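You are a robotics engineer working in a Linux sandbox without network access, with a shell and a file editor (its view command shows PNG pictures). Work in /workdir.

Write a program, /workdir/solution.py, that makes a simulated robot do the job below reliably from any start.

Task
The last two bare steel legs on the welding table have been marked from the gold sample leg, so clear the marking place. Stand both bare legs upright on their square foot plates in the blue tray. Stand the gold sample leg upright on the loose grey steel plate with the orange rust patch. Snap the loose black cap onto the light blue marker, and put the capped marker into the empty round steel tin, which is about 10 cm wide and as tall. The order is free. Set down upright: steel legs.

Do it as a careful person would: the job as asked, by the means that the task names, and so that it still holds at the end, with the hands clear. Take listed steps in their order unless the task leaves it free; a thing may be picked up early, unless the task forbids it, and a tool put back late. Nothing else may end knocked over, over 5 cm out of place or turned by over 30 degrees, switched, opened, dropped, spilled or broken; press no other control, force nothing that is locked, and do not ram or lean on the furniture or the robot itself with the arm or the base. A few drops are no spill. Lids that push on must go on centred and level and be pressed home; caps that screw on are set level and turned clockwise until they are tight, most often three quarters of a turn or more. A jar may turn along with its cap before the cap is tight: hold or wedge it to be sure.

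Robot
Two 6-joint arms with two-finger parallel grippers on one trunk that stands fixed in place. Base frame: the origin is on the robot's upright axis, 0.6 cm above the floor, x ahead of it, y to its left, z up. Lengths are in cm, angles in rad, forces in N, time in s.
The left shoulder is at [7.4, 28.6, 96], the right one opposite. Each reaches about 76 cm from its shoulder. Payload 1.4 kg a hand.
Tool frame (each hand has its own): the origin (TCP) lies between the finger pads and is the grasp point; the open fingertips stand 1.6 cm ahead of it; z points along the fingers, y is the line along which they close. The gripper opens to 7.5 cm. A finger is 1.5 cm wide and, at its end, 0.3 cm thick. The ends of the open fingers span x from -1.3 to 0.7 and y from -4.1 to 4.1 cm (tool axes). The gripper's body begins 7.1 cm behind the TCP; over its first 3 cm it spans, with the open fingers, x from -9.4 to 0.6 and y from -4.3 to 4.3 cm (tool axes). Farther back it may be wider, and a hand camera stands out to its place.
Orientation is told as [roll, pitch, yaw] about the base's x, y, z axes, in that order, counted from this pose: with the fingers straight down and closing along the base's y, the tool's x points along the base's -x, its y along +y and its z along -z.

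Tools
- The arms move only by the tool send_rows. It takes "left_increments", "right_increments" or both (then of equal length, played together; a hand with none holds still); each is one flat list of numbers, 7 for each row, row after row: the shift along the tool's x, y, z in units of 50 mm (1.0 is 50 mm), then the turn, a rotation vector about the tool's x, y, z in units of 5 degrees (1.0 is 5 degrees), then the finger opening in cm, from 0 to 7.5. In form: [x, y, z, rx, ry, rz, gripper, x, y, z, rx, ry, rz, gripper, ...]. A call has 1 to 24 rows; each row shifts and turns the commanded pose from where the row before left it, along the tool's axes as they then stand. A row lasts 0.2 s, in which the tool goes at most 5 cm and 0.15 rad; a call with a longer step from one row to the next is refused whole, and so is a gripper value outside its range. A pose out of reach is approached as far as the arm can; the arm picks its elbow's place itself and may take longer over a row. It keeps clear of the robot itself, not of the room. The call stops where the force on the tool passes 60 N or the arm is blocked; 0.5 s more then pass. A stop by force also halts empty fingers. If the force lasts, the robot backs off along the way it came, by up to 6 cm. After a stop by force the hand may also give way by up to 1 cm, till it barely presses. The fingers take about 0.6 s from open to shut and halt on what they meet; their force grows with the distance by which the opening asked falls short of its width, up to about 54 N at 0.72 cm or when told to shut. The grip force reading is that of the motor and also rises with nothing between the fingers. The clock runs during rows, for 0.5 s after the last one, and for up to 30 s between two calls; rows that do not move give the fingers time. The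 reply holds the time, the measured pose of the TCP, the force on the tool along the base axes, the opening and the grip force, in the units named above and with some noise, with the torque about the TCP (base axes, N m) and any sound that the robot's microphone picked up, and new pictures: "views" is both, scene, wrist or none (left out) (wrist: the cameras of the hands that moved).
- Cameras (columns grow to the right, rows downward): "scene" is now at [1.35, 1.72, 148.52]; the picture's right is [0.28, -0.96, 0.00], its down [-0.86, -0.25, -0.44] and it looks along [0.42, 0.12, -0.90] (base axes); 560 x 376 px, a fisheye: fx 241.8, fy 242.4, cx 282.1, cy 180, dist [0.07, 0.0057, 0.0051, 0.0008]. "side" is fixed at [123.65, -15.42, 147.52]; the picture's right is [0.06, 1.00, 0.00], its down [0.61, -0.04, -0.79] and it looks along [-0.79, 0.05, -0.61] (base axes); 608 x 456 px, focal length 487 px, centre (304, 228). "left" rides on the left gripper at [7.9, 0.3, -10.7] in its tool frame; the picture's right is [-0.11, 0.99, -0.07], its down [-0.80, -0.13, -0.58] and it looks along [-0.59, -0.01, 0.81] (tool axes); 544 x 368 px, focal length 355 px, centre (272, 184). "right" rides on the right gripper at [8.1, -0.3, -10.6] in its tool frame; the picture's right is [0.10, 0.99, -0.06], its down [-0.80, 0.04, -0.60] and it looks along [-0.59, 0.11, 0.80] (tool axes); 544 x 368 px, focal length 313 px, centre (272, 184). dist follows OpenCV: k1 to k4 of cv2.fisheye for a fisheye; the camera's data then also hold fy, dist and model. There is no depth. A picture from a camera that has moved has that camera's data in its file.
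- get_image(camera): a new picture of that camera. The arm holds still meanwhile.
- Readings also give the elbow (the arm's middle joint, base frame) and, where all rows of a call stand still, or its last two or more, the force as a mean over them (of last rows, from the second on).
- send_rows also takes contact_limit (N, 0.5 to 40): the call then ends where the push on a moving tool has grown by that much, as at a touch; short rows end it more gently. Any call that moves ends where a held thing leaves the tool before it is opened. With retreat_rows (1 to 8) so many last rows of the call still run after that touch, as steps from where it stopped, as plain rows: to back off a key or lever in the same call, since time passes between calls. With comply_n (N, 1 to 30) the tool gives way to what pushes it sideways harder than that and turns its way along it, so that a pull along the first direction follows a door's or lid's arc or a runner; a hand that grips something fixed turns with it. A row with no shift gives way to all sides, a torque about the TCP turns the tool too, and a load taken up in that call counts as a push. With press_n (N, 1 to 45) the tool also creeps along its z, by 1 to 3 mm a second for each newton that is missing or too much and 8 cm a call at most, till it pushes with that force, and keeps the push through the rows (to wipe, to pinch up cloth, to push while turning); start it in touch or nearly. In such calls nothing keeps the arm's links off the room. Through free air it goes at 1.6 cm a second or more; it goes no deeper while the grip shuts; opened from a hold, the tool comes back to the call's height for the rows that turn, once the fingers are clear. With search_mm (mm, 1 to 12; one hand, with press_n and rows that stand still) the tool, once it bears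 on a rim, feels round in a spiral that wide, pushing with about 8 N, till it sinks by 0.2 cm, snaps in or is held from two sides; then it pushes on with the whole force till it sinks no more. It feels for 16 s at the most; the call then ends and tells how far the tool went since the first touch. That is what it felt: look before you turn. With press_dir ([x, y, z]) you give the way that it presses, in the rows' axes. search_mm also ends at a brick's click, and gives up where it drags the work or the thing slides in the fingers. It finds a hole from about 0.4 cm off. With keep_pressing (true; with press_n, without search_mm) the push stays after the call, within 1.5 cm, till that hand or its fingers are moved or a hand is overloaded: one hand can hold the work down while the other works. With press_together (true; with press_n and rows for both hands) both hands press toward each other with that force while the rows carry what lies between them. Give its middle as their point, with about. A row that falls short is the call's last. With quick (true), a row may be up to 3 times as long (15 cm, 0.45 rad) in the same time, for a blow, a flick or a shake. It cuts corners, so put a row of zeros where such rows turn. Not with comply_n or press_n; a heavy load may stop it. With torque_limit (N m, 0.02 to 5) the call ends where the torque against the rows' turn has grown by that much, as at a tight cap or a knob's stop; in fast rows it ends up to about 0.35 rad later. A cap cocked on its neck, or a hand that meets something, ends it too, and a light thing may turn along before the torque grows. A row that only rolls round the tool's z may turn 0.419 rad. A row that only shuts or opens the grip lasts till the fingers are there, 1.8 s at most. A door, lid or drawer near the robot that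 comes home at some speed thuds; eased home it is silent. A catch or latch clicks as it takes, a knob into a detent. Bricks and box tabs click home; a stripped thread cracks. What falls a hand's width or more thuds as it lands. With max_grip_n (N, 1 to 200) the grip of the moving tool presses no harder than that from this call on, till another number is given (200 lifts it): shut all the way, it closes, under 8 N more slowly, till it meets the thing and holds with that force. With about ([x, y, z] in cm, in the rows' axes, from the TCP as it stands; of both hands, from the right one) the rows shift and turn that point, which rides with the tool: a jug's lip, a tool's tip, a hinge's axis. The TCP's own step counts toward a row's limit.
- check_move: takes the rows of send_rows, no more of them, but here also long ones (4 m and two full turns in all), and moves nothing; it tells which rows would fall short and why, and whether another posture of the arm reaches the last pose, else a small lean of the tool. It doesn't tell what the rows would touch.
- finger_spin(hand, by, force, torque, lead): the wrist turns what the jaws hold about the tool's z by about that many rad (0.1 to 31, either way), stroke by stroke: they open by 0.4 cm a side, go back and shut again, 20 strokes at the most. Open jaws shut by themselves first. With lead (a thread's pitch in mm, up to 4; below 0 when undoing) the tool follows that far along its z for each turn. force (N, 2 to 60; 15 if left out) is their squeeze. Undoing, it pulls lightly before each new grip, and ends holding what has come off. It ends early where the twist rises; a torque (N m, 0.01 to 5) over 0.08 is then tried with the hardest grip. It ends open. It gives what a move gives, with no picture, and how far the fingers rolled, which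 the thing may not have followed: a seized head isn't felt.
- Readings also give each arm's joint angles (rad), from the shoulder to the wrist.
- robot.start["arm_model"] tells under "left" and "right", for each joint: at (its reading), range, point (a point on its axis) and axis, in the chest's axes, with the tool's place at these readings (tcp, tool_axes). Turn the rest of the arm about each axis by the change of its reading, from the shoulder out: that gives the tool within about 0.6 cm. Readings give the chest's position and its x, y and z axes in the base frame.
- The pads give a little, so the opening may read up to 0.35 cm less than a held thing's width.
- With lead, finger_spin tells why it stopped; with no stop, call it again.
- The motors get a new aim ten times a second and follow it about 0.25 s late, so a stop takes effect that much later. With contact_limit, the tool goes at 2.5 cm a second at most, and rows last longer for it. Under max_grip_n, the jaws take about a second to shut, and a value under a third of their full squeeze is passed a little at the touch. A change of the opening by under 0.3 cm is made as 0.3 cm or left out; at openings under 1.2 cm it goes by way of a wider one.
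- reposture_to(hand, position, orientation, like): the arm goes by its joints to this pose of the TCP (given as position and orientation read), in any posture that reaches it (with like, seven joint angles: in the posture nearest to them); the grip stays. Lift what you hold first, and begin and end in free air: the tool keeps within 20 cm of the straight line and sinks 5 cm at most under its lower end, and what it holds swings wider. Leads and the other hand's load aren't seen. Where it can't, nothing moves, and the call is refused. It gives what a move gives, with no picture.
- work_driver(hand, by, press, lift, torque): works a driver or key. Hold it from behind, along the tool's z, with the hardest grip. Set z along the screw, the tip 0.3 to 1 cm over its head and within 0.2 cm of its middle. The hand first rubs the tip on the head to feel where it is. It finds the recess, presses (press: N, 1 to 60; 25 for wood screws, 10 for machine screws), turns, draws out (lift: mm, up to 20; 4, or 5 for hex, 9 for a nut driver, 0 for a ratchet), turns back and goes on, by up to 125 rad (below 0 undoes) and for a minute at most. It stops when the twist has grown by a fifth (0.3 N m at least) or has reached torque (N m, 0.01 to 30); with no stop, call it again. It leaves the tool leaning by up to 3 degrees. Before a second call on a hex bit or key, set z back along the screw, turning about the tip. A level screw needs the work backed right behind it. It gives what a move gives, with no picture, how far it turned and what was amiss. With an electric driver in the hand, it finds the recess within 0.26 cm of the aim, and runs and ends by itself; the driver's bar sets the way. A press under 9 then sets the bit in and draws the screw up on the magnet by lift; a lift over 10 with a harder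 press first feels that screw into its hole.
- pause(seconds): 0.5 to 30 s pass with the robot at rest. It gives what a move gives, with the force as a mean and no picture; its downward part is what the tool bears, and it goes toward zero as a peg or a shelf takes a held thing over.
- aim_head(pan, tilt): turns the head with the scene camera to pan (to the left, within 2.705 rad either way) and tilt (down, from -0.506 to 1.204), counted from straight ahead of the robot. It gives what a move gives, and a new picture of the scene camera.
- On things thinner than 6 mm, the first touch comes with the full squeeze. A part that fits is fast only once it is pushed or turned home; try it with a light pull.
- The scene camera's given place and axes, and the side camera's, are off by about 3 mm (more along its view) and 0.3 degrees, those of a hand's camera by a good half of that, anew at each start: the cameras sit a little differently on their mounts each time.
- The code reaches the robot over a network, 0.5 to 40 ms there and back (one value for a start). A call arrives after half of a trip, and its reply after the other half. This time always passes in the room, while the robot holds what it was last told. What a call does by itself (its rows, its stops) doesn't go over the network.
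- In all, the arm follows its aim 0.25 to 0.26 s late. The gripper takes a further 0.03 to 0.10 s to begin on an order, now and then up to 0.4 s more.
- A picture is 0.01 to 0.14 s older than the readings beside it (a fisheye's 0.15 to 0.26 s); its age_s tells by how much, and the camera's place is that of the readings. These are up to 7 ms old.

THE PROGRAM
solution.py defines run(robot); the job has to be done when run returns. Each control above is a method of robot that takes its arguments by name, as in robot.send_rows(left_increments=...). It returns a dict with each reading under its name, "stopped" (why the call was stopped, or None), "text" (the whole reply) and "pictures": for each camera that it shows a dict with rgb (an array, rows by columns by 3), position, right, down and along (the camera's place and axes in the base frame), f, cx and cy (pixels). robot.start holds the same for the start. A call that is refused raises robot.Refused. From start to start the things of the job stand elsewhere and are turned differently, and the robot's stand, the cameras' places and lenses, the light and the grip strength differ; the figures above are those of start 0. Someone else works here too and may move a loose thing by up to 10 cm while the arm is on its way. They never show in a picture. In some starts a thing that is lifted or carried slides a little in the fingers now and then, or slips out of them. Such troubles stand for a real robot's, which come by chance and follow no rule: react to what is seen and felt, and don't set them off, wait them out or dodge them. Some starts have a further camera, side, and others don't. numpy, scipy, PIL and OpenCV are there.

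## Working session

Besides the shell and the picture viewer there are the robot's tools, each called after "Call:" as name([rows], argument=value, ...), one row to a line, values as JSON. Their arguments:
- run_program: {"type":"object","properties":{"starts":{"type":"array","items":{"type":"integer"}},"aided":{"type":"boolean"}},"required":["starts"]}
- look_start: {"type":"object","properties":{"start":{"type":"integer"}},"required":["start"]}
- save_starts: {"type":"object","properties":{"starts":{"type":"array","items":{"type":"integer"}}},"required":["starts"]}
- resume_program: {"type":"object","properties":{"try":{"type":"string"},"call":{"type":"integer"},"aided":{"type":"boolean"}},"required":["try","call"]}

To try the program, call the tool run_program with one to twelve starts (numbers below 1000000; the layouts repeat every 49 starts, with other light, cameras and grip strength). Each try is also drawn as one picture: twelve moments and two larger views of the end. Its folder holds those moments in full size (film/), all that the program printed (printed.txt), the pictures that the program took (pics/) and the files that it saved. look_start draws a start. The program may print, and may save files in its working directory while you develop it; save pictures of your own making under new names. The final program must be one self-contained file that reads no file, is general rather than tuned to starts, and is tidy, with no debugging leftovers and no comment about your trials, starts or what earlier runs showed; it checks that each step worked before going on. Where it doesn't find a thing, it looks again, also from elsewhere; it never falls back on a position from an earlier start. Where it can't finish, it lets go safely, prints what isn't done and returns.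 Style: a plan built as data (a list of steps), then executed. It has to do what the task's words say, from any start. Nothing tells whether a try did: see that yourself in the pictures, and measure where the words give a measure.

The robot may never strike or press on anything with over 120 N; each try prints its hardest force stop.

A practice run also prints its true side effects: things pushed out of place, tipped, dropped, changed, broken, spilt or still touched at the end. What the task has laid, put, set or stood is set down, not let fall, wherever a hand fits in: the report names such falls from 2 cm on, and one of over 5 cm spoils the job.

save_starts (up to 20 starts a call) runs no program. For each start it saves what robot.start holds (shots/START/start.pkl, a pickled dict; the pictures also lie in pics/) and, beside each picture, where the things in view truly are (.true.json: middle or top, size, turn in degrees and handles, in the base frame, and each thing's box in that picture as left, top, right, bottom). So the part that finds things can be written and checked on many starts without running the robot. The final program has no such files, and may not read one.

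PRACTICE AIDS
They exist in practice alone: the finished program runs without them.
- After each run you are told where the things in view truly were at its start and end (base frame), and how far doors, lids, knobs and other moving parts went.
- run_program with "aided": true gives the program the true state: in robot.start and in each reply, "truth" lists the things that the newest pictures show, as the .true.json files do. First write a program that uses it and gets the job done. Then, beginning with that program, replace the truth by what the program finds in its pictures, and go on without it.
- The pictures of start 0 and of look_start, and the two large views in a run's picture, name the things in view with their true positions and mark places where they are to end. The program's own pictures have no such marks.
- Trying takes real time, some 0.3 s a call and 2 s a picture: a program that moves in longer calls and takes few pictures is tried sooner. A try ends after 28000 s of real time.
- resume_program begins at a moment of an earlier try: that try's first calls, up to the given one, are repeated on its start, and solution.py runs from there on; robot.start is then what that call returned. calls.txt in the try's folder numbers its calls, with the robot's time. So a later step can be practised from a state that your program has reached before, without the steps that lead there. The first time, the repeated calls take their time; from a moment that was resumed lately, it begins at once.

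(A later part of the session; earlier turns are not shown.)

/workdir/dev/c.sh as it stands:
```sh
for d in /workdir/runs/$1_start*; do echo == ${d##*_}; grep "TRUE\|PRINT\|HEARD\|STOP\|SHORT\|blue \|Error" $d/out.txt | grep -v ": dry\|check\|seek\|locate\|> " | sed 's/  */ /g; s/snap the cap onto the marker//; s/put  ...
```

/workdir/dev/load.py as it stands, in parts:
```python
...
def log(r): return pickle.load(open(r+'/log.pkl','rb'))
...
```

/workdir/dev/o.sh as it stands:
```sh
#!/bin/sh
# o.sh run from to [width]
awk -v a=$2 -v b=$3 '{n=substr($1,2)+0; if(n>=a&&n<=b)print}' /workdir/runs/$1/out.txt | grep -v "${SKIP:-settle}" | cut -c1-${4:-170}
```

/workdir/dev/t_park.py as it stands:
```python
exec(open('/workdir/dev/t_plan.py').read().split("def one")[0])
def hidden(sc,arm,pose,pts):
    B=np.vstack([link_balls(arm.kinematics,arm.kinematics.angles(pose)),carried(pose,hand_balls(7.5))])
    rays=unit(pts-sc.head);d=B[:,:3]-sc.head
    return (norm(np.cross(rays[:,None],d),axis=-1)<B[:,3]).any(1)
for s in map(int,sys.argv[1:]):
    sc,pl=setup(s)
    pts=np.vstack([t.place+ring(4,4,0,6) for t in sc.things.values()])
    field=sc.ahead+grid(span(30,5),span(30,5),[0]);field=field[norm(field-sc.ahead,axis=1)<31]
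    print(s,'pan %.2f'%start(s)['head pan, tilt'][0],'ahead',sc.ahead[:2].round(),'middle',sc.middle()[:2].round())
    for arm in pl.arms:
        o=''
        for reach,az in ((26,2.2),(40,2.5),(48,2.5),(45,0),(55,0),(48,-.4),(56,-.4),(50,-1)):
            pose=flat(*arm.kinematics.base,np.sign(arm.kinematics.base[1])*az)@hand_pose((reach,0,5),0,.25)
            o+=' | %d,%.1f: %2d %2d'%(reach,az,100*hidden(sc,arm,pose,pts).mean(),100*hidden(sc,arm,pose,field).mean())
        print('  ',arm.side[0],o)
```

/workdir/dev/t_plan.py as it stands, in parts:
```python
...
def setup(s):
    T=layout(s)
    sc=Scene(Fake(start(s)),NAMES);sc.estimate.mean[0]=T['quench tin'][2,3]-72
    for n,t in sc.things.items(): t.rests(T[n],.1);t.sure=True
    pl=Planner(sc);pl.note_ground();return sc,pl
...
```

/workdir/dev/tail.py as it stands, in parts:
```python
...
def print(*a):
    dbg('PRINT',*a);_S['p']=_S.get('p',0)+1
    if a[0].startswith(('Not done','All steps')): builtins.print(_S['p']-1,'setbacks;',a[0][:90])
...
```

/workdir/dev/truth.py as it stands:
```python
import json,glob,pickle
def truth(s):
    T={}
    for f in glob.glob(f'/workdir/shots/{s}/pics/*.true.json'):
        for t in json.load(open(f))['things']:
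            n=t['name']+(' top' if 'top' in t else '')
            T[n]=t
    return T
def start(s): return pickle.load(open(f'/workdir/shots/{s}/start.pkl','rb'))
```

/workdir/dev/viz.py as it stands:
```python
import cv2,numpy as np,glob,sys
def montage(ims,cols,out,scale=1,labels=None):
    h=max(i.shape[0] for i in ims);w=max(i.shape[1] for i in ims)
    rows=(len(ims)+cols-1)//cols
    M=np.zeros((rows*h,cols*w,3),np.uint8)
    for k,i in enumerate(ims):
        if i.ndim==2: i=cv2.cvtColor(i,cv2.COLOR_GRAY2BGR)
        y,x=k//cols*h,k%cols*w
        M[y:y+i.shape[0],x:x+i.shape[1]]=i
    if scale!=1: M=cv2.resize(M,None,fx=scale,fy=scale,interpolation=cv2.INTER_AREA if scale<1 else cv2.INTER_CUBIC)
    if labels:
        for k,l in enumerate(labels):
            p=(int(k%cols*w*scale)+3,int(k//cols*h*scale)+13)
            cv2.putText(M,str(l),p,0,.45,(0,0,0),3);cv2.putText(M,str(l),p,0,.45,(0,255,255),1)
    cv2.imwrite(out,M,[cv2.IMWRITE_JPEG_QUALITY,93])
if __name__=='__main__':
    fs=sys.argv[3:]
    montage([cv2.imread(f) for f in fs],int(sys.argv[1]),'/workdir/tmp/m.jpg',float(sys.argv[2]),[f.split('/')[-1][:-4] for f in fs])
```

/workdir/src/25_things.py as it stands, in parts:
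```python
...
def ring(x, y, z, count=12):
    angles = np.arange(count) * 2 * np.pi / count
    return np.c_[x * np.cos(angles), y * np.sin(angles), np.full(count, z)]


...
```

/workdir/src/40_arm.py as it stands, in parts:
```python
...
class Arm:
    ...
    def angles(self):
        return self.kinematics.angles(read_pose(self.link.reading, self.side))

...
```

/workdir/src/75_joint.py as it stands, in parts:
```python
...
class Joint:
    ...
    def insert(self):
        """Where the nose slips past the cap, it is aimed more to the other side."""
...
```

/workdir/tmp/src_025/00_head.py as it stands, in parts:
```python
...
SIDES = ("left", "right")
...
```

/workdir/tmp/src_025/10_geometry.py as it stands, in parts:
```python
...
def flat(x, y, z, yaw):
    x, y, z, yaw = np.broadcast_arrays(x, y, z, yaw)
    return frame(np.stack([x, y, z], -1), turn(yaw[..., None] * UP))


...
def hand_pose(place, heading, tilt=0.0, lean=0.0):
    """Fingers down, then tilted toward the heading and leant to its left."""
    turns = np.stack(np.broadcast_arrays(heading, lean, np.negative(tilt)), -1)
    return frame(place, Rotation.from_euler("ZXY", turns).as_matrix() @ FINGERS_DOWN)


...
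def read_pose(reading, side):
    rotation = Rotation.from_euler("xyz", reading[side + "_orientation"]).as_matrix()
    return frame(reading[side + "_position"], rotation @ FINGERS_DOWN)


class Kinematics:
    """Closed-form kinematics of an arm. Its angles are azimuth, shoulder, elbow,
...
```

```bash
cd /workdir; sh dev/c.sh 027 | grep -v "enter\|blue\|HEARD"; sh dev/o.sh 027_start321 0 60 200 | head -50
```

```text
== start296
[63] STOP stopped in row 4 (left hand): the held thing left the tool; the commanded pose is now the measured one
[64] PRINT first bare leg in the tray: stopped in row 4 (left hand): the held thing left the tool; the commanded pose is
[86] STOP stopped in row 5 (left hand): the held thing left the tool; the commanded pose is now the measured one
[87] PRINT first bare leg in the tray: stopped in row 5 (left hand): the held thing left the tool; the commanded pose is
[145] STOP stopped in row 5 (right hand): the held thing left the tool; the commanded pose is now the measured one
[146] PRINT second bare leg in the tray: stopped in row 5 (right hand): the held thing left the tool; the commanded pose
[266] press 13 None off 0.19 [ 5.51 -0.1 0.12] e [ 0.03 -0.09 0.21] 
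[365] PRINT All steps are done.
== start298
[298] press 14 None off 0.13 [ 5.52 -0.07 0.47] e [-0.12 0.15 -0.21] 
[300] SHORT approached as far as the arm can: row 4 (row 4: joint 4 at its end (1 is at the shoulder); short by 0.6 cm a
[301] PRINT : a pose was out of reach
[396] PRINT All steps are done.
== start299
[85] STOP stopped in row 5 (left hand): the held thing left the tool; the commanded pose is now the measured one
[86] PRINT first bare leg in the tray: stopped in row 5 (left hand): the held thing left the tool; the commanded pose is
[270] press 10 None off 0.75 [ 5.51 -0.02 0.15] e [ 0.18 -0.26 0.75] 
[415] PRINT All steps are done.
== start301
[227] press 15 None off 0.27 [ 5.49 -0.14 -0.02] e [ 0.08 -0.06 0.21] 
[331] PRINT All steps are done.
== start302
[204] press 5 None off 0.24 [ 5.44 -0.03 0.17] e [ 0.36 -0.15 -0.2 ] 
[303] PRINT All steps are done.
== start304
[60] PRINT first bare leg in the tray: the first bare leg has moved
[266] press 13 None off 0.22 [ 5.49 -0.21 0.23] e [ 0.24 -0.1 -0.23] 
[365] PRINT gold leg on the rusty plate: the rusty plate isn't seen in its place
[403] PRINT gold leg on the rusty plate: the rusty plate isn't seen in its place
[479] PRINT All steps are done.
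== start305
[10] SHORT pproached as far as the arm can: row 3 (row 3: joint 4 at its end (1 is at the shoulder); short by 1.1 cm and
[11] PRINT find the things: a pose was out of reach
[75] SHORT pproached as far as the arm can: row 3 (row 3: joint 4 at its end (1 is at the shoulder); short by 2.0 cm and
[76] PRINT find the things: a pose was out of reach
[84] SHORT pproached as far as the arm can: row 3 (row 3: joint 4 at its end (1 is at the shoulder); short by 1.1 cm and
[85] PRINT find the things: a pose was out of reach
[93] SHORT pproached as far as the arm can: row 2 (row 2: joint 4 at its end (1 is at the shoulder); short by 1.0 cm and
[94] PRINT find the things: a pose was out of reach
[102] SHORT pproached as far as the arm can: row 2 (row 2: joint 4 at its end (1 is at the shoulder); short by 1.1 cm an
[103] PRINT find the things: a pose was out of reach
[106] PRINT Not done: first bare leg in the tray; stand the second bare leg in the tray; ; STOW; stand the gold leg on t
== start308
[250] PRINT : the marker's nose didn't find into the cap
[342] PRINT : the marker's nose didn't find into the cap
[431] PRINT : the marker's nose didn't find into the cap
[553] press 14 None off 0.19 [ 5.52 0.06 -0.02] e [ 0.18 0.22 -0.04] 
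[713] PRINT All steps are done.
== start321
[10] SHORT pproached as far as the arm can: row 3 (row 3: joint 4 at its end (1 is at the shoulder); short by 2.1 cm and
[11] PRINT find the things: a pose was out of reach
[19] SHORT pproached as far as the arm can: row 3 (row 3: joint 4 at its end (1 is at the shoulder); short by 2.0 cm and
[20] PRINT find the things: a pose was out of reach
[28] SHORT pproached as far as the arm can: row 3 (row 3: joint 4 at its end (1 is at the shoulder); short by 1.0 cm and
[29] PRINT find the things: a pose was out of reach
[37] SHORT pproached as far as the arm can: row 3 (row 3: joint 4 at its end (1 is at the shoulder); short by 1.1 cm and
[38] PRINT find the things: a pose was out of reach
[46] SHORT pproached as far as the arm can: row 3 (row 3: joint 4 at its end (1 is at the shoulder); short by 1.0 cm and
[47] PRINT find the things: a pose was out of reach
[50] PRINT Not done: first bare leg in the tray; stand the second bare leg in the tray; ; STOW; stand the gold leg on th
== start328
[261] press 9 None off 0.16 [ 5.51 -0.2 0.32] e [ 0.41 -0.07 0.01] 
[321] STOP stopped in row 4 (right hand): the held thing left the tool; the commanded pose is now the measured one
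[322] PRINT gold leg on the rusty plate: stopped in row 4 (right hand): the held thing left the tool; the commanded pose
[393] PRINT All steps are done.
== start329
[213] press 14 None off 0.20 [ 5.47 -0.14 0.41] e [ 0.46 -0. -0.36] 
[314] PRINT All steps are done.
== start330
[208] press 13 None off 0.14 [ 5.53 -0.12 0.06] e [ 0.17 -0.13 -0.05] 
[339] PRINT All steps are done.
[6 17] check scene z72.0 tray 58% 0.31/1!! e8.1/-1
[7 17] check scene z71.2 tray 58% 0.29/10!! e4.4/-21 | marker 55% 0.44/9 e4.8/175 | first 100% 0.56/10 e1.7/0 | second 80% 0.29/9!! e42.2/110 | tin 100% 0.60/9 e1.2/0 | cap 100% 0.64/10 e1.1/-177
[10 40] SHORT pproached as far as the arm can: row 3 (row 3: joint 4 at its end (1 is at the shoulder); short by 2.1 cm and 0.035 rad)
[11 40] PRINT find the things: a pose was out of reach
[15 52] check scene z71.1 tray 60% 0.27/10!! e5.0/-21 | marker 50% 0.48/9 e4.8/174 | first 100% 0.56/10 e1.7/0 | tin 100% 0.60/9 e1.2/0 | cap 100% 0.64/10 e1.1/-177
[16 52] check scene z71.0 tray 60% 0.28/9!! e4.8/-21 | marker 50% 0.48/10 e4.8/174 | first 100% 0.55/10 e1.8/0 | second 75% 0.28/10!! e42.7/110 | tin 100% 0.60/9 e1.2/0 | cap 100% 0.65/10 e1.1/-177
[19 71] SHORT pproached as far as the arm can: row 3 (row 3: joint 4 at its end (1 is at the shoulder); short by 2.0 cm and 0.035 rad)
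[20 71] PRINT find the things: a pose was out of reach
[24 84] check scene z71.0 tray 60% 0.34/10!! e8.1/-1 | marker 58% 0.39/-1!! e4.8/174 | first 100% 0.56/10 e1.8/0 | tin 100% 0.60/9 e1.2/0 | cap 100% 0.65/10 e1.1/-177
[25 84] check scene z70.9 tray 60% 0.23/5!! e7.7/38 | marker 55% 0.33/0!! e4.8/174 | first 100% 0.56/10 e1.7/0 | second 100% 0.28/8!! e42.6/110 | tin 100% 0.61/9 e1.2/0 | cap 100% 0.64/9 e1.1/-177
[28 102] SHORT pproached as far as the arm can: row 3 (row 3: joint 4 at its end (1 is at the shoulder); short by 1.0 cm and 0.017 rad)
[29 103] PRINT find the things: a pose was out of reach
[33 115] check scene z70.9 tray 60% 0.27/2!! e6.1/-17 | marker 47% 0.52/9 e4.8/174 | first 100% 0.56/10 e1.8/0 | tin 100% 0.60/9 e1.2/0 | cap 100% 0.64/10 e1.1/-177
[34 115] check scene z70.8 tray 54% 0.29/10!! e5.0/-21 | first 100% 0.58/10 e1.7/0 | second 65% 0.26/8!! e42.6/110 | tin 100% 0.61/9 e1.2/0 | cap 100% 0.65/10 e1.1/-177 | plate 50% 0.23/4!! e22.8/-22
[37 133] SHORT pproached as far as the arm can: row 3 (row 3: joint 4 at its end (1 is at the shoulder); short by 1.1 cm and 0.017 rad)
[38 134] PRINT find the things: a pose was out of reach
[42 146] check scene z70.7 tray 62% 0.29/2!! e8.6/-1 | marker 47% 0.44/-1 e4.7/174 | first 100% 0.57/10 e1.8/0 | tin 100% 0.61/9 e1.2/0 | cap 100% 0.64/9 e1.1/-177
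[43 146] check scene z70.7 tray 58% 0.29/2!! e5.9/-17 | marker 47% 0.45/-1 e4.7/174 | first 100% 0.56/10 e1.8/0 | second 63% 0.27/10!! e43.1/114 | tin 100% 0.61/8 e1.3/0 | cap 100% 0.65/10 e1.1/-177
[46 164] SHORT pproached as far as the arm can: row 3 (row 3: joint 4 at its end (1 is at the shoulder); short by 1.0 cm and 0.017 rad)
[47 165] PRINT find the things: a pose was out of reach
[50 177] PRINT Not done: stand the first bare leg in the tray; stand the second bare leg in the tray; snap the cap onto the marker; put the capped marker into the tin; stand the gold leg on the rusty 
[50 177] cpu 35
```

```bash
cd /workdir && export OPENBLAS_NUM_THREADS=1 && cat > /tmp/t.py <<'E'
exec(open('/workdir/dev/load.py').read())
for r,idx in (('027_start321',(8,9,10,11)),('027_start298',(299,300,301))):
    L=log('runs/'+r);K={s:Kinematics(L[0][2],s) for s in SIDES}
    print(K['right'].limits.T)
    for i in idx:
        n,k,x=L[i];print(i,n,{a:len(b)//7 for a,b in k.items() if 'incr' in a},x['text'].split('\n')[0][:300])
        for s in SIDES:
            if s+'_position' in x: print('   ',s,x[s+'_position'],K[s].angles(read_pose(x,s)),x[s+'_joint angles'])
        for a,b in k.items():
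            if 'incr' in a and i in (10,300): print(np.reshape(b,(-1,7))[:8])
E
python3 /tmp/t.py
```

```text
[[-2.58 -1.54  0.15 -1.3  -1.54 -2.06]
 [ 3.02  2.06  2.81  1.78  1.54  2.06]]
8 send_rows {'right_increments': 24} time: 33.0
    left [-9.23, 51.01, 100.97] [ 2.2  -0.1   1.55  1.45 -0.   -0.  ] [-2.201, -0.103, 0.0, 1.792, 1.206, 1.567, 0.002]
    right [33.88, -54.11, 100.95] [-0.72  0.33  1.07  1.5   0.01 -0.01] [-0.716, 0.326, 0.0, 1.312, 1.26, 1.56, -0.009]
9 send_rows {'right_increments': 24} time: 38.4
    left [-9.23, 51.01, 100.97] [ 2.2  -0.1   1.55  1.45 -0.   -0.  ] [-2.201, -0.103, 0.0, 1.792, 1.206, 1.567, 0.002]
    right [46.79, -10.7, 100.93] [ 0.44  0.79  0.35  1.76  0.01 -0.01] [0.44, 0.785, 0.0, 0.59, 1.52, 1.564, -0.007]
10 send_rows {'right_increments': 19} time: 39.5
    left [-9.23, 51.01, 100.97] [ 2.2  -0.1   1.55  1.45 -0.   -0.  ] [-2.201, -0.103, 0.0, 1.792, 1.206, 1.567, 0.002]
    right [45.44, -7.12, 100.78] [ 0.52  0.82  0.29  1.78  0.01 -0.01] [0.524, 0.82, 0.0, 0.534, 1.538, 1.562, -0.007]
[[-0.05  0.39  0.02 -0.12  0.   -0.48  7.5 ]
 [-0.05  0.39  0.02 -0.12  0.   -0.48  7.5 ]
 [-0.05  0.4   0.02 -0.12  0.   -0.48  7.5 ]
 [-0.01  0.4   0.03 -0.12  0.   -0.48  7.5 ]
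 [-0.04  0.4   0.04 -0.12 -0.08 -0.48  7.5 ]
 [-0.03  0.4   0.04 -0.12 -0.06 -0.48  7.5 ]
 [-0.    0.39  0.03 -0.12  0.   -0.46  7.5 ]
 [-0.    0.39  0.03 -0.12  0.   -0.46  7.5 ]]
11 reposture_to {} time: 40.2
    left [-9.23, 51.01, 100.97] [ 2.2  -0.1   1.55  1.45 -0.   -0.  ] [-2.201, -0.103, 0.0, 1.792, 1.206, 1.567, 0.002]
    right [45.44, -7.15, 100.74] [ 0.52  0.82  0.3   1.77  0.01 -0.01] [0.522, 0.817, 0.0, 0.541, 1.534, 1.562, -0.007]
[[-2.58 -1.54  0.15 -1.3  -1.54 -2.06]
 [ 3.02  2.06  2.81  1.78  1.54  2.06]]
299 send_rows {'right_increments': 5} time: 790.6
    left [28.92, -8.05, 103.59] [-0.79  0.33  1.16  1.12 -0.85  0.71] [0.789, 0.328, 0.0, 1.401, 0.883, 0.724, -0.714]
    right [25.09, -17.68, 106.92] [ 1.36 -0.45  2.03  1.24 -1.14 -0.58] [1.363, -0.456, 0.0, 2.274, 0.998, 2.714, -0.585]
300 send_rows {'right_increments': 7} time: 791.9
    left [28.92, -8.05, 103.59] [-0.79  0.33  1.16  1.12 -0.85  0.71] [0.789, 0.328, 0.0, 1.401, 0.883, 0.724, -0.714]
    right [20.75, -17.32, 107.9] [ 1.59 -0.3   1.87  1.77 -1.12 -0.03] [1.593, -0.298, 0.0, 2.108, 1.527, 2.691, -0.028]
[[-0.03 -0.01 -0.27  0.   -0.    0.    5.  ]
 [-0.02  0.04 -0.24 -0.08 -0.01  0.    5.  ]
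 [-0.01  0.07 -0.25 -0.19 -0.01 -0.    5.  ]
 [-0.    0.03 -0.25 -0.06  0.02 -0.01  5.  ]
 [-0.    0.    0.   -0.   -0.   -0.    5.  ]
 [-0.    0.    0.   -0.    0.    0.    5.  ]
 [ 0.02 -0.    0.02  0.06  0.02  0.    5.  ]]
301 reposture_to {} time: 792.7
    left [28.92, -8.05, 103.59] [-0.79  0.33  1.16  1.12 -0.85  0.71] [0.789, 0.328, 0.0, 1.401, 0.883, 0.724, -0.714]
    right [20.75, -17.33, 107.88] [ 1.59 -0.3   1.87  1.77 -1.12 -0.03] [1.593, -0.3, 0.0, 2.108, 1.525, 2.691, -0.028]
```

```bash
cd /workdir && export OPENBLAS_NUM_THREADS=1 && sed -i 's/for reach,az in .*:$/for reach,az,tilt in ((26,2.2,.25),(50,-1.1,.25),(52,-1.1,.6),(56,-1.1,.8),(60,-1.1,1.0),(60,-.9,1.0),(62,-1.1,1.2)):/; s/hand_pose((reach,0,5),0,.25)/hand_pose((reach,0,5),0,tilt)/; s/100\*hidden(sc,arm,pose,field).mean())/100*arm.kinematics.margin(arm.kinematics.angles(pose)))/' dev/t_park.py && python3 dev/t_park.py 11 27 41 43 | grep -v "^   l"; sh dev/o.sh 027_start308 0 30 200 | head -20;  sh dev/o.sh 027_start308 130 252 200 | grep -v squeeze
```

```text
11 pan -0.34 ahead [ 52. -18.] middle [ 37. -42.]
   r  | 26,2.2: 25 33 | 50,-1.1: 25 -15 | 52,-1.1: 37 55 | 56,-1.1: 43 70 | 60,-1.1: 41 82 | 60,-0.9: 58 82 | 62,-1.1: 45 101
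27 pan -0.67 ahead [ 43. -34.] middle [ 25. -58.]
   r  | 26,2.2: 56 33 | 50,-1.1:  0 -15 | 52,-1.1: 25 55 | 56,-1.1: 25 70 | 60,-1.1: 22 82 | 60,-0.9: 25 82 | 62,-1.1: 27 102
41 pan -0.41 ahead [ 50. -22.] middle [ 41. -31.]
   r  | 26,2.2:  4 33 | 50,-1.1: 45 -15 | 52,-1.1: 70 55 | 56,-1.1: 75 70 | 60,-1.1: 68 82 | 60,-0.9: 81 82 | 62,-1.1: 70 101
43 pan -0.25 ahead [ 53. -14.] middle [ 43. -33.]
   r  | 26,2.2:  0 33 | 50,-1.1: 35 -15 | 52,-1.1: 64 55 | 56,-1.1: 66 70 | 60,-1.1: 62 82 | 60,-0.9: 72 82 | 62,-1.1: 62 101
[5 18] check scene z71.7 tray 100% 0.59/10 e0.7/0
[6 18] check scene z71.8 tray 93% 0.60/10 e0.9/0 | marker 100% 0.67/10 e0.7/0 | gold 100% 0.57/10 e1.1/0 | first 100% 0.63/10 e0.6/0 | second 100% 0.53/9 e0.8/0 | tin 100% 0.51/2 e0.5/-2 | cap 100% 0.
[6 18] > calibrate left
[10 43] check left z72.3 tray 20% 0.40/7!! e0.8/0 | marker 100% 0.64/10 e0.7/0 | gold 39% 0.43/1 e1.0/0 | second 79% 0.40/-2!! e0.7/0 | tin 51% 0.42/-2 e0.6/0 | plate 45% 0.60/7 e0.7/0
[10 43] > calibrate right
[16 67] check right z72.4 tray 54% 0.46/3 e0.6/0 | marker 69% 0.59/10 e0.5/0 | second 55% 0.60/8 e0.6/0 | tin 18% 0.48/3 e0.5/0 | cap 100% 0.58/9 e0.4/-179
[16 67] > locate blue tray
[22 90] check left z72.4 tray 79% 0.59/10 e0.5/0 | gold 56% 0.39/5!! e0.7/0 | second 37% 0.41/3!! e0.5/0
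[22 90] > locate marker
[24 96] check left z72.4 tray 33% 0.44/3 e0.4/0 | marker 100% 0.63/10 e0.4/0 | gold 45% 0.43/10 e0.7/0 | second 100% 0.40/3!! e0.5/0 | tin 32% 0.48/3 e0.4/1 | plate 79% 0.61/6 e0.5/0
[24 96] > locate gold leg
[30 120] check right z72.4 gold 100% 0.62/10 e0.5/0 | second 16% 0.49/5 e0.4/1
[30 120] > locate first bare leg
[131 339] check left z72.6 first 16% 0.64/3 e0.1/0 | second 30% 0.69/3 e0.8/-1
[131 339] > locate blue tray
[133 343] check left z72.6 tray 69% 0.64/9 e0.2/0 | gold 74% 0.52/10 e0.4/1 | first 100% 0.48/-1 e0.2/0 | second 84% 0.43/-3 e0.2/0
[133 343] > locate second bare leg
[135 346] check left z72.5 tray 53% 0.64/8 e0.2/0 | gold 36% 0.52/5 e0.4/0 | first 100% 0.49/-2 e0.2/0 | second 100% 0.45/-4 e0.2/0
[135 346] > cap_marker
[135 346] > locate marker
[137 351] check left z72.5 tray 37% 0.44/3 e0.3/0 | marker 100% 0.66/10 e0.2/0 | gold 73% 0.50/10 e0.4/0 | first 59% 0.45/-1 e0.1/1 | second 9% 0.41/-3!! e0.2/0 | tin 32% 0.54/3 e0.2/0 | plate 79% 0.6
[137 351] > locate cap
[139 355] check left z72.5 marker 100% 0.67/10 e0.3/0 | gold 25% 0.42/5 e0.4/0 | first 55% 0.38/-3!! e0.1/1 | second 33% 0.43/-3 e0.2/0 | tin 100% 0.55/-2 e0.1/1 | cap 100% 0.58/0 e0.3/0 | plate 33% 0
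[139 355]     taper 2.0  e0.3/0
[139 355] > take left marker 
[141 360] check left z72.5 tray 16% 0.40/7!! e0.3/0 | marker 100% 0.64/2 e0.3/0 | gold 10% 0.35/5!! e0.4/0 | first 29% 0.33/-3!! e0.1/1 | second 41% 0.49/3 e0.2/0 | tin 23% 0.50/3 e0.1/1 | cap 50% 0.5
[152 375]     left touch 0.8 -> True at [ 35.58 -10.69  74.67] htl [-0.15  0.39  0.  ] err [-0.11 -0.09  0.2 ] lift 0.0 gap 3.98
[153 376]     left fingers 0 -> None at [ 35.67 -10.8   74.58] htl [-0.15  0.4  -0.  ] err [-0.03 -0.19  0.2 ] lift 0.0 gap 1.20
[155 380] > take right cap 
[161 413] check right z72.6 tray 18% 0.37/3!! e0.3/0 | tin 23% 0.51/3 e0.2/0 | cap 93% 0.62/6 e0.2/0
[161 413]     taper 1.5  e0.2/0
[168 424]     right touch 0.8 -> True at [31.61 -0.27 74.51] htl [-0.11  0.25  0.  ] err [ 0.02 -0.    0.07] lift 0.0 gap 3.98
[169 425]     right fingers 0 -> None at [31.66 -0.15 74.45] htl [-0.11  0.25  0.01] err [0.05 0.1  0.07] lift 0.0 gap 1.56
[180 462] check scene z72.7 tray 77% 0.62/7 e0.2/0 | gold 100% 0.62/10 e0.4/0 | first 94% 0.52/-2 e0.1/1 | second 91% 0.50/-3 e0.1/0 | tin 46% 0.47/-1 e0.3/1
[180 462] check scene z72.7 marker 69% 0.51/6 e0.2/-42t67 | cap 68% 0.26/-4!! e0.5/4t66
[181 462] check right z72.7 tray 39% 0.56/8 e0.2/0 | first 43% 0.41/-3!! e0.1/1 | second 11% 0.48/3 e0.2/0 | tin 60% 0.53/1 e0.2/2
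[181 462] check right z72.7 cap 100% 0.55/10 e0.4/3t66
[183 467] check scene z72.7 tray 72% 0.57/6 e0.1/0 | gold 100% 0.62/10 e0.4/0 | first 91% 0.47/-2 e0.1/1 | second 91% 0.50/-3 e0.1/0 | tin 88% 0.55/3 e0.3/2
[183 467] check scene z72.7 marker 75% 0.46/2 e0.4/-42t68 | cap 62% 0.34/-4!! e0.5/3t66
[184 467] check right z72.8 tray 41% 0.51/8 e0.1/0 | first 43% 0.41/-3!! e0.1/1 | second 11% 0.48/3 e0.1/0 | tin 62% 0.57/2 e0.2/2
[184 467] check right z72.8 cap 100% 0.55/10 e0.5/3t66
[186 472] check scene z72.8 tray 77% 0.60/8 e0.2/0 | gold 100% 0.62/10 e0.4/0 | first 98% 0.52/-2 e0.1/1 | second 91% 0.51/-4 e0.1/0 | tin 48% 0.49/-2 e0.2/2
[186 472] check scene z72.8 marker 75% 0.51/5 e0.4/-42t68 | cap 56% 0.29/-5!! e0.5/3t66
[187 472] check right z72.8 tray 41% 0.54/8 e0.1/0 | first 43% 0.40/-3!! e0.1/1 | second 11% 0.47/3 e0.1/0 | tin 62% 0.55/0 e0.2/1
[187 472] check right z72.8 marker 91% 0.47/2 e0.4/-42t68 | cap 100% 0.56/10 e0.4/3t66
[189 475] check scene z72.8 tray 72% 0.61/7 e0.1/0 | gold 100% 0.63/10 e0.4/0 | first 96% 0.51/-2 e0.1/1 | second 91% 0.50/-4 e0.1/0 | tin 41% 0.46/-3 e0.2/1
[189 475] check scene z72.8 marker 75% 0.50/5 e0.4/-41t68 | cap 56% 0.19/-5!! e0.4/3t66
[190 475] check right z72.8 tray 43% 0.54/7 e0.1/0 | first 43% 0.39/-3!! e0.1/1 | second 11% 0.48/3 e0.1/0 | tin 62% 0.54/0 e0.2/1
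[190 475] check right z72.8 marker 91% 0.45/2 e0.4/-42t68 | cap 100% 0.56/10 e0.5/3t66
[205 530]     TRUE enter 14 False off 0.22 [ 5.64 -0.17  0.26] est-true [ 0.74 -0.19  0.26] 
[222 590]     TRUE enter 16 False off 0.14 [ 5.68 -0.12  0.27] est-true [ 0.64 -0.19  0.16] 
[240 651]     TRUE enter 17 False off 0.15 [ 5.68 -0.11  0.26] est-true [ 0.67 -0.09  0.11] 
[249 668]     TRUE enter 8 False off 1.19 [ 5.53  0.39 -1.08] est-true [ 0.57 -0.15  0.29] 
[250 673] PRINT snap the cap onto the marker: the marker's nose didn't find into the cap
[250 673] > cap_marker
```

```bash
cd /workdir; grep -h "TRUE enter" runs/02[3-7]*/out.txt | sed 's/.*TRUE enter //; s/  */ /g' | awk '{print}' | python3 -c "
import sys,re
R=[]
for l in sys.stdin:
    n=[float(x) for x in re.findall(r'-?\d+\.?\d*',l)]
    R.append((round(n[2]+n[5]-5.5,2),round(n[2]-5.5,2),n[1],round((n[3]**2+n[4]**2)**.5,2),int(n[0]),'True' in l))
print(len(R),'est true off trueoff calls ok')
print(' '.join('%.1f'%r[0] for r in sorted(R) if r[5]))
for r in sorted(R):
    if not r[5]: print(*r)
"; sh dev/o.sh 027_start308 250 713 150 | grep "TRUE\|> \|PRINT\|HEARD"
```

```text
68 est true off trueoff calls ok
-0.2 -0.1 -0.1 -0.1 -0.1 -0.1 -0.1 -0.1 -0.1 -0.1 -0.1 -0.0 -0.0 -0.0 -0.0 -0.0 0.0 0.0 0.0 0.0 0.0 0.0 0.1 0.1 0.1 0.1 0.1 0.1 0.1 0.1 0.1 0.1 0.2 0.2 0.2 0.2 0.2 0.2 0.2 0.3 0.3 0.3 0.3 0.3 0.3 0.3 0.3 0.3 0.4 0.4 0.4 0.5
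0.01 0.11 0.22 0.16 21 False
0.19 0.08 0.8 1.06 7 False
0.6 0.03 1.19 1.15 8 False
0.82 0.18 0.14 0.3 16 False
0.85 0.18 0.05 0.23 16 False
0.85 0.18 0.08 0.19 14 False
0.85 0.18 0.15 0.28 17 False
0.87 0.11 0.04 0.2 19 False
0.87 0.18 0.06 0.28 17 False
0.88 0.14 0.08 0.26 15 False
0.88 0.14 0.22 0.31 14 False
0.89 0.14 0.07 0.27 12 False
0.89 0.2 0.08 0.24 16 False
0.94 0.14 0.06 0.22 16 False
1.81 2.18 0.21 0.38 21 False
1.88 2.12 0.12 0.42 22 False
[250 673] PRINT snap the cap onto the marker: the marker's nose didn't find into the cap
[250 673] > cap_marker
[289 804]     TRUE enter 16 False off 0.06 [ 5.64 -0.13  0.18] est-true [ 0.8  -0.11  0.1 ] 
[304 861]     TRUE enter 14 False off 0.08 [ 5.68 -0.07  0.18] est-true [ 0.67 -0.16  0.07] 
[321 921]     TRUE enter 16 False off 0.05 [ 5.68 -0.03  0.23] est-true [ 0.67 -0.22  0.05] 
[341 985]     TRUE enter 19 False off 0.04 [ 5.61 -0.14  0.14] est-true [ 0.76 -0.21  0.18] 
[342 989] PRINT snap the cap onto the marker: the marker's nose didn't find into the cap
[342 989] > cap_marker
[379 1119]     TRUE enter 12 False off 0.07 [ 5.64 -0.13  0.24] est-true [ 0.75 -0.09  0.06] 
[395 1177]     TRUE enter 15 False off 0.08 [ 5.64 -0.11  0.24] est-true [ 0.74 -0.11  0.01] 
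[413 1239]     TRUE enter 17 False off 0.06 [ 5.68 -0.04  0.28] est-true [ 0.69 -0.18  0.02] 
[430 1299]     TRUE enter 16 False off 0.08 [ 5.7  -0.14  0.2 ] est-true [ 0.69 -0.23  0.11] 
[431 1304] PRINT snap the cap onto the marker: the marker's nose didn't find into the cap
[431 1304] > put left 
[441 1328]     left touch 3.0 5.5 -> True at [29.31  8.44 74.68] htl [-1.78  0.4  -0.  ] err [-0.1   0.04  0.08] lift 0.0 gap 1.17
[443 1332]     left fingers 4.0 -> None at [29.27  8.33 74.69] htl [-1.79  0.4  -0.  ] err [-0.14 -0.06  0.09] lift 0.0 gap 3.98
[445 1334] > put right 
[455 1362]     right touch 3.0 5.5 -> True at [ 43.28 -32.52  74.73] htl [ 0.    0.25 -0.  ] err [ 0.05 -0.07  0.08] lift 0.0 gap 1.45
[457 1366]     right fingers 4.0 -> None at [ 43.19 -32.49  74.65] htl [ 0.    0.25 -0.  ] err [-0.04 -0.04 -0.  ] lift 0.0 gap 4.05
[462 1377] > calibrate left
[466 1390] > calibrate right
[472 1415] > cap_marker
[472 1415] > locate marker
[475 1423] > locate cap
[478 1431] > take left marker 
[495 1499]     left touch 0.8 -> True at [29.6   8.82 74.48] htl [-1.79  0.55  0.  ] err [ 0.05 -0.04  0.12] lift 0.0 gap 3.98
[496 1501]     left fingers 0 -> None at [29.52  8.86 74.51] htl [-1.8   0.55 -0.  ] err [-0.01 -0.    0.11] lift 0.0 gap 1.17
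[498 1505] > take right cap 
[510 1561]     right touch 0.8 -> True at [ 42.86 -32.41  74.61] htl [-0.    0.55 -0.  ] err [-0.06 -0.04  0.09] lift 0.0 gap 3.98
[511 1563]     right fingers 0 -> None at [ 42.89 -32.41  74.55] htl [-0.    0.55 -0.  ] err [-0.06 -0.05  0.08] lift 0.0 gap 1.56
[538 1626]     TRUE enter 7 True off 0.01 [5.68 0.24 0.13] est-true [-0.05 -0.01 -0.01] 
[548 1653] HEARD snap 25.0
[553 1663]     TRUE press 14 None off 0.19 [ 5.52  0.06 -0.02] est-true [ 0.18  0.22 -0.04] 
[554 1664]     right fingers 5 -> None at [ 28.45  -1.35 102.64] htl [1.66 0.93 0.24] err [ 0.03 -0.11  0.3 ] lift 0.0 gap 5.04
[555 1666] > stow_marker
[555 1666] > locate tin
[559 1680] > put left  tin
[575 1717]     left touch 11.0 5.5 -> True at [43.26  8.1  86.  ] htl [ 1.42 -0.66  0.  ] err [-0.06 -0.19  0.07] lift 0.0 gap 1.17
[577 1721]     left fingers 3.0 -> None at [43.18  8.07 86.04] htl [ 1.42 -0.66  0.01] err [-0.14 -0.22  0.11] lift 0.0 gap 2.97
[579 1723] > locate tin
[583 1729] > stand gold leg rusty plate
[583 1729] > locate rusty plate
[586 1739] > locate gold leg
[592 1762] > take right gold leg 
[598 1775]     right fingers 0 -> None at [ 63.36 -35.63  86.52] htl [ 0.24  0.59 -0.01] err [-0.03  0.01 -0.03] lift 0.0 gap 1.59
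[600 1778]     right weigh -> None at [ 63.29 -35.57  88.61] htl [ 0.23  0.59 -0.  ] err [-0.09  0.07  0.06] lift 7.5 gap 1.59
[600 1778] > put right  rusty plate
[617 1804]     right touch 3.0 5.5 -> True at [ 26.14 -15.14  86.73] htl [ 0.2   0.6  -0.01] err [ 0.02 -0.    0.03] lift 0.0 gap 1.59
[619 1807]     right fingers 5.0 -> None at [ 26.14 -15.16  86.72] htl [ 0.2  0.6 -0. ] err [ 0.02 -0.02  0.02] lift 0.0 gap 4.99
[621 1810] > locate gold leg
[624 1819] > locate rusty plate
[682 2027] > locate blue tray
[684 2033] > locate first bare leg
[691 2058] > locate blue tray
[693 2062] > locate second bare leg
[695 2066] > locate tin
[699 2073] > locate gold leg
[701 2078] > locate rusty plate
[713 2128] PRINT All steps are done.
```

```bash
cd /workdir && sh dev/o.sh 027_start308 620 713 400 | grep "plate" | sed 's/check \(left\|right\|scene\) z[0-9.]* .*plate/\1 plate/' | cut -c1-150; echo; sh dev/o.sh 027_start304 325 440 400 | grep "plate\|> \|PRINT" | sed 's/check \(left\|right\|scene\) z[0-9.]* .*plate/\1 plate/'| cut -c1-150
```

```text
[624 1819] right plate 62% 0.51/-3 e0.2/0
[624 1819] > locate rusty plate
[626 1822] right plate 62% 0.51/-3 e0.2/0
[632 1844] left plate 83% 0.44/-1 e0.3/0
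[639 1874] right plate 58% 0.48/-3 e0.2/0
[646 1902] left plate 54% 0.46/3 e0.2/0
[653 1927] left plate 62% 0.20/-4!! e46.5/-34
[655 1931] left plate 66% 0.24/-4!! e46.5/-34
[662 1956] right plate 54% 0.21/-1!! e38.6/-15
[664 1960] right plate 58% 0.25/-2!! e38.6/-15
[667 1971]   seek moved rusty plate by  to [ 21.62 -19.99  72.8 ]
[667 1971]   seek right z72.8 gold 92% 0.66/6 e0.2/0 | plate 45% 0.47/-3 e0.1/0
[669 1974] right plate 62% 0.53/-1 e0.1/0
[675 1997] left plate 83% 0.43/2 e0.1/0
[682 2027] right plate 70% 0.48/-4 e0.1/0
[701 2078] left plate 62% 0.44/-3 e0.2/0
[701 2078] > locate rusty plate
[703 2081] left plate 58% 0.50/-3 e0.2/0
[710 2111] right plate 66% 0.46/0 e0.1/0

[325 816]     right weigh -> None at [ 77.27 -14.52  86.26] htl [-0.09  1.34 -0.  ] err [-0.18  0.01 -0.21] lift 7.5 gap 1.58
[325 816] > put right 
[337 834]     right touch 3.0 5.5 -> True at [ 63.31 -15.68  84.53] htl [ 0.16  1.36 -0.  ] err [ 0.15  0.09 -0.14] lift 3.9 gap 1.58
[339 837]     right fingers 7.0 -> None at [ 63.04 -15.89  84.22] htl [ 0.15  1.34 -0.  ] err [-0.11 -0.11 -0.45] lift 0.0 gap 6.98
[341 840] > locate gold leg
[343 844] > take right gold leg 
[354 864]     right fingers 0 -> None at [ 62.74 -15.82  84.35] htl [ 0.16  0.59 -0.  ] err [-0.16  0.01 -0.18] lift 0.0 gap 1.58
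[356 868]     right weigh -> None at [ 62.72 -15.78  86.28] htl [ 0.16  0.59 -0.  ] err [-0.18  0.04 -0.25] lift 7.5 gap 1.58
[356 868] > put right  rusty plate
[365 879] scene plate 87% 0.29/-4!! e0.7/0
[365 879] PRINT stand the gold leg on the rusty plate: the rusty plate isn't seen in its place
[365 879] > stand gold leg rusty plate
[365 879] > locate rusty plate
[365 879] > put right 
[376 896]     right touch 3.0 5.5 -> True at [ 45.3  -12.17  84.47] htl [-0.74  0.6  -0.  ] err [-0.19 -0.06 -0.02] lift 0.8 gap 1.58
[378 899]     right fingers 7.0 -> None at [ 45.36 -12.14  84.46] htl [-0.74  0.6  -0.  ] err [-0.13 -0.03 -0.02] lift 0.0 gap 6.98
[382 908] right plate 87% 0.65/2 e0.8/0
[382 908] > locate gold leg
[384 912] right plate 75% 0.66/2 e0.7/0
[384 912] > take right gold leg 
[395 935]     right fingers 0 -> None at [ 45.5  -12.33  84.54] htl [0.83 0.3  0.  ] err [-0.02 -0.    0.01] lift 0.0 gap 1.58
[397 939]     right weigh -> None at [ 45.55 -12.29  86.53] htl [ 0.82  0.3  -0.  ] err [0.03 0.04 0.01] lift 7.5 gap 1.58
[397 939] > put right  rusty plate
[403 945] scene plate 91% 0.34/-4!! e0.8/0
[403 945] PRINT stand the gold leg on the rusty plate: the rusty plate isn't seen in its place
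[403 945] > stand gold leg rusty plate
[403 945] > locate rusty plate
[403 945] > put right 
[414 962]     right touch 3.0 5.5 -> True at [ 45.3  -12.16  84.5 ] htl [ 0.83  0.3  -0.  ] err [-0.2  -0.05  0.02] lift 0.5 gap 1.58
[416 966]     right fingers 7.0 -> None at [ 45.45 -12.12  84.5 ] htl [ 0.83  0.3  -0.  ] err [-0.04 -0.01  0.02] lift 0.0 gap 6.98
[420 974] right plate 79% 0.67/7 e0.8/0
[420 974] > locate gold leg
[422 978] right plate 75% 0.65/5 e0.9/0
[422 978] > take right gold leg 
[431 998]     right fingers 0 -> None at [ 45.3  -12.3   84.43] htl [0.84 0.3  0.  ] err [-0.08 -0.01 -0.07] lift 0.0 gap 1.58
[433 1002]     right weigh -> None at [ 45.2  -12.44  86.42] htl [ 0.83  0.3  -0.  ] err [-0.18 -0.14 -0.08] lift 7.5 gap 1.58
[433 1002] > put right  rusty plate
[439 1008] scene plate 91% 0.43/-4 e0.6/0
```

```bash
cd /workdir && python3 - <<'E'
import cv2,sys,pickle,numpy as np
sys.path.insert(0,'dev')
from viz import montage
L=pickle.load(open('runs/027_start304/log.pkl','rb'))
ims=[]
for n in (365,403,439): ims.append(cv2.imread('runs/027_start304/v%03d_scene.jpg'%n)[130:290,280:460])
for n in (365,403,439): ims.append(np.ascontiguousarray(np.asarray(L[n][2]['pictures']['scene']['rgb'],np.uint8)[130:290,280:460,::-1]))
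montage(ims,3,'tmp/m.jpg',2.6)
E
```

```text
(no output)
```

View /workdir/tmp/m.jpg

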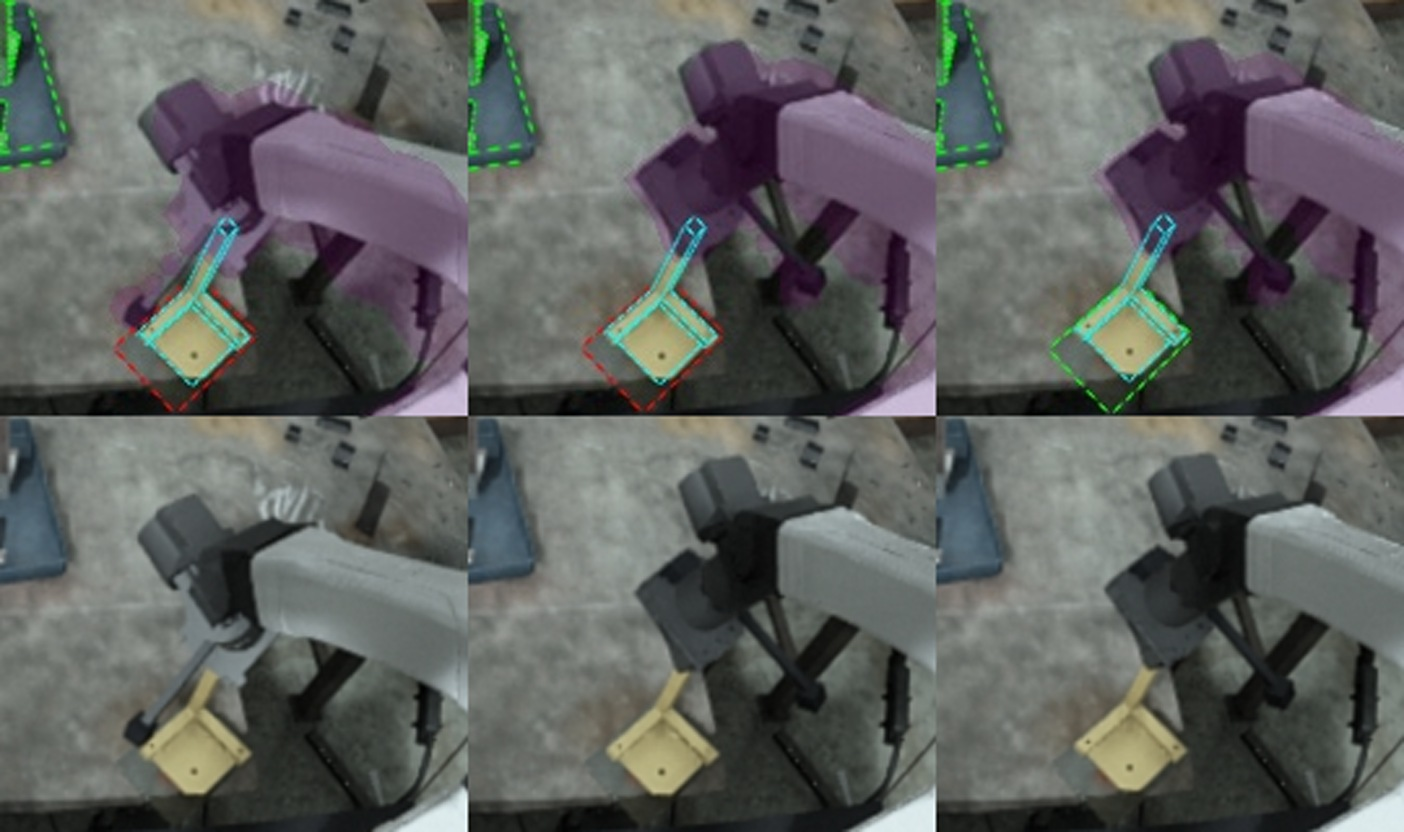

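```bash
cd /workdir && export OPENBLAS_NUM_THREADS=1 && sed -i 's/for reach,az,tilt in .*:$/for reach,az,tilt in ((54,-1.1,.5),(56,-1.1,.55),(58,-1.1,.65),(60,-1.1,.7),(62,-1.1,.8),(58,-1.3,.65),(64,-1.1,.9)):/' dev/t_park.py && python3 dev/t_park.py 11 27 41 | grep -v "^   l"
```

```text
11 pan -0.34 ahead [ 52. -18.] middle [ 37. -42.]
   r  | 54,-1.1: 25 -15 | 56,-1.1: 25 -15 | 58,-1.1: 25 -15 | 60,-1.1: 25 -15 | 62,-1.1: 22 -15 | 58,-1.3: 14 -15 | 64,-1.1: 25 -2
27 pan -0.67 ahead [ 43. -34.] middle [ 25. -58.]
   r  | 54,-1.1:  0 -15 | 56,-1.1:  0 -15 | 58,-1.1:  0 -15 | 60,-1.1:  0 -15 | 62,-1.1:  0 -15 | 58,-1.3:  0 -15 | 64,-1.1:  0 -1
41 pan -0.41 ahead [ 50. -22.] middle [ 41. -31.]
   r  | 54,-1.1: 45 -15 | 56,-1.1: 43 -15 | 58,-1.1: 39 -15 | 60,-1.1: 39 -15 | 62,-1.1: 39 -15 | 58,-1.3: 29 -15 | 64,-1.1: 39 -2
```

```bash
cd /workdir && export OPENBLAS_NUM_THREADS=1 && cat > /tmp/t.py <<'E'
exec(open('/workdir/dev/t_park.py').read().split("for s in map")[0])
for s in (11,27,41):
    sc,pl=setup(s);arm=pl.arms[1];K=arm.kinematics
    for reach,az,tilt in ((52,-1.1,.6),(52,-1.3,.6),(52,-1.5,.6),(53.5,-1.3,.6),(58,-1.3,.8),(58,-1.45,.8),(62,-1.3,1.0)):
        pose=flat(*K.base,-az)@hand_pose((reach,0,5),0,tilt)
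        print(s,reach,az,tilt,K.angles(pose),pose[:3,3].round(),{n.split()[0][:4]+n.split()[-1][:3]:int(100*h) for n,t in sc.things.items() if (h:=hidden(sc,arm,pose,t.place+ring(4,4,0,6)).mean())})
E
python3 /tmp/t.py
```

```text
11 52 -1.1 0.6 [ 1.1   0.63  0.7   1.21 -0.    0.  ] [ 30.  16. 101.] {'quentin': 100, 'markmar': 100, 'markcap': 100}
11 52 -1.3 0.6 [ 1.3   0.63  0.7   1.21 -0.    0.  ] [ 20.  20. 101.] {'quentin': 100, 'rustpla': 16, 'markmar': 100, 'markcap': 100}
11 52 -1.5 0.6 [ 1.5   0.63  0.7   1.21 -0.    0.  ] [ 10.  22. 101.] {'quentin': 33, 'rustpla': 33, 'markmar': 100, 'markcap': 100}
11 53.5 -1.3 0.6 [ 1.3   0.72  0.54  1.27 -0.    0.  ] [ 20.  22. 101.] {'quentin': 100, 'markmar': 100, 'markcap': 100}
11 58 -1.3 0.8 [ 1.3   0.7   0.68  0.96 -0.    0.  ] [ 22.  26. 101.] {'quentin': 100, 'markmar': 100, 'markcap': 100}
11 58 -1.45 0.8 [ 1.45  0.7   0.68  0.96 -0.    0.  ] [ 13.  28. 101.] {'quentin': 50, 'markmar': 83, 'markcap': 100}
11 62 -1.3 1.0 [ 1.3   0.7   0.81  0.63 -0.    0.  ] [ 23.  30. 101.] {'quentin': 100, 'markmar': 100, 'markcap': 100}
27 52 -1.1 0.6 [ 1.1   0.63  0.7   1.21  0.   -0.  ] [ 30.  16. 101.] {'quentin': 100, 'markcap': 100}
27 52 -1.3 0.6 [ 1.3   0.63  0.7   1.21  0.   -0.  ] [ 20.  20. 101.] {'rustpla': 16, 'markcap': 100}
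27 52 -1.5 0.6 [ 1.5   0.63  0.7   1.21  0.   -0.  ] [ 10.  22. 101.] {'rustpla': 16, 'markcap': 50}
27 53.5 -1.3 0.6 [ 1.3   0.72  0.54  1.27  0.   -0.  ] [ 20.  22. 101.] {'markcap': 33}
27 58 -1.3 0.8 [ 1.3   0.7   0.68  0.96  0.   -0.  ] [ 22.  26. 101.] {'markcap': 33}
27 58 -1.45 0.8 [ 1.45  0.7   0.68  0.96  0.   -0.  ] [ 13.  28. 101.] {'rustpla': 16, 'markcap': 16}
27 62 -1.3 1.0 [ 1.3   0.7   0.82  0.63  0.   -0.  ] [ 23.  30. 101.] {'markcap': 33}
41 52 -1.1 0.6 [ 1.1   0.63  0.7   1.21  0.   -0.  ] [ 30.  16. 101.] {'bluetra': 16, 'quentin': 100, 'rustpla': 100, 'fresleg': 100, 'markleg': 50, 'markmar': 100, 'markcap': 100}
41 52 -1.3 0.6 [ 1.3   0.63  0.7   1.21  0.   -0.  ] [ 20.  20. 101.] {'quentin': 100, 'rustpla': 100, 'fresleg': 100, 'markmar': 100, 'markcap': 100}
41 52 -1.5 0.6 [ 1.5   0.63  0.7   1.21  0.   -0.  ] [ 10.  22. 101.] {'rustpla': 100, 'fresleg': 66, 'markmar': 100, 'markcap': 100}
41 53.5 -1.3 0.6 [ 1.3   0.72  0.54  1.27  0.   -0.  ] [ 20.  22. 101.] {'quentin': 100, 'rustpla': 100, 'fresleg': 33, 'markmar': 100, 'markcap': 100}
41 58 -1.3 0.8 [ 1.3   0.7   0.68  0.96  0.   -0.  ] [ 22.  26. 101.] {'quentin': 100, 'rustpla': 100, 'fresleg': 66, 'markmar': 100, 'markcap': 100}
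41 58 -1.45 0.8 [ 1.45  0.7   0.68  0.96  0.   -0.  ] [ 13.  28. 101.] {'quentin': 16, 'rustpla': 100, 'fresleg': 33, 'markmar': 100, 'markcap': 100}
41 62 -1.3 1.0 [ 1.3   0.7   0.81  0.63  0.   -0.  ] [ 23.  30. 101.] {'quentin': 100, 'rustpla': 100, 'fresleg': 66, 'markmar': 100, 'markcap': 100}
```

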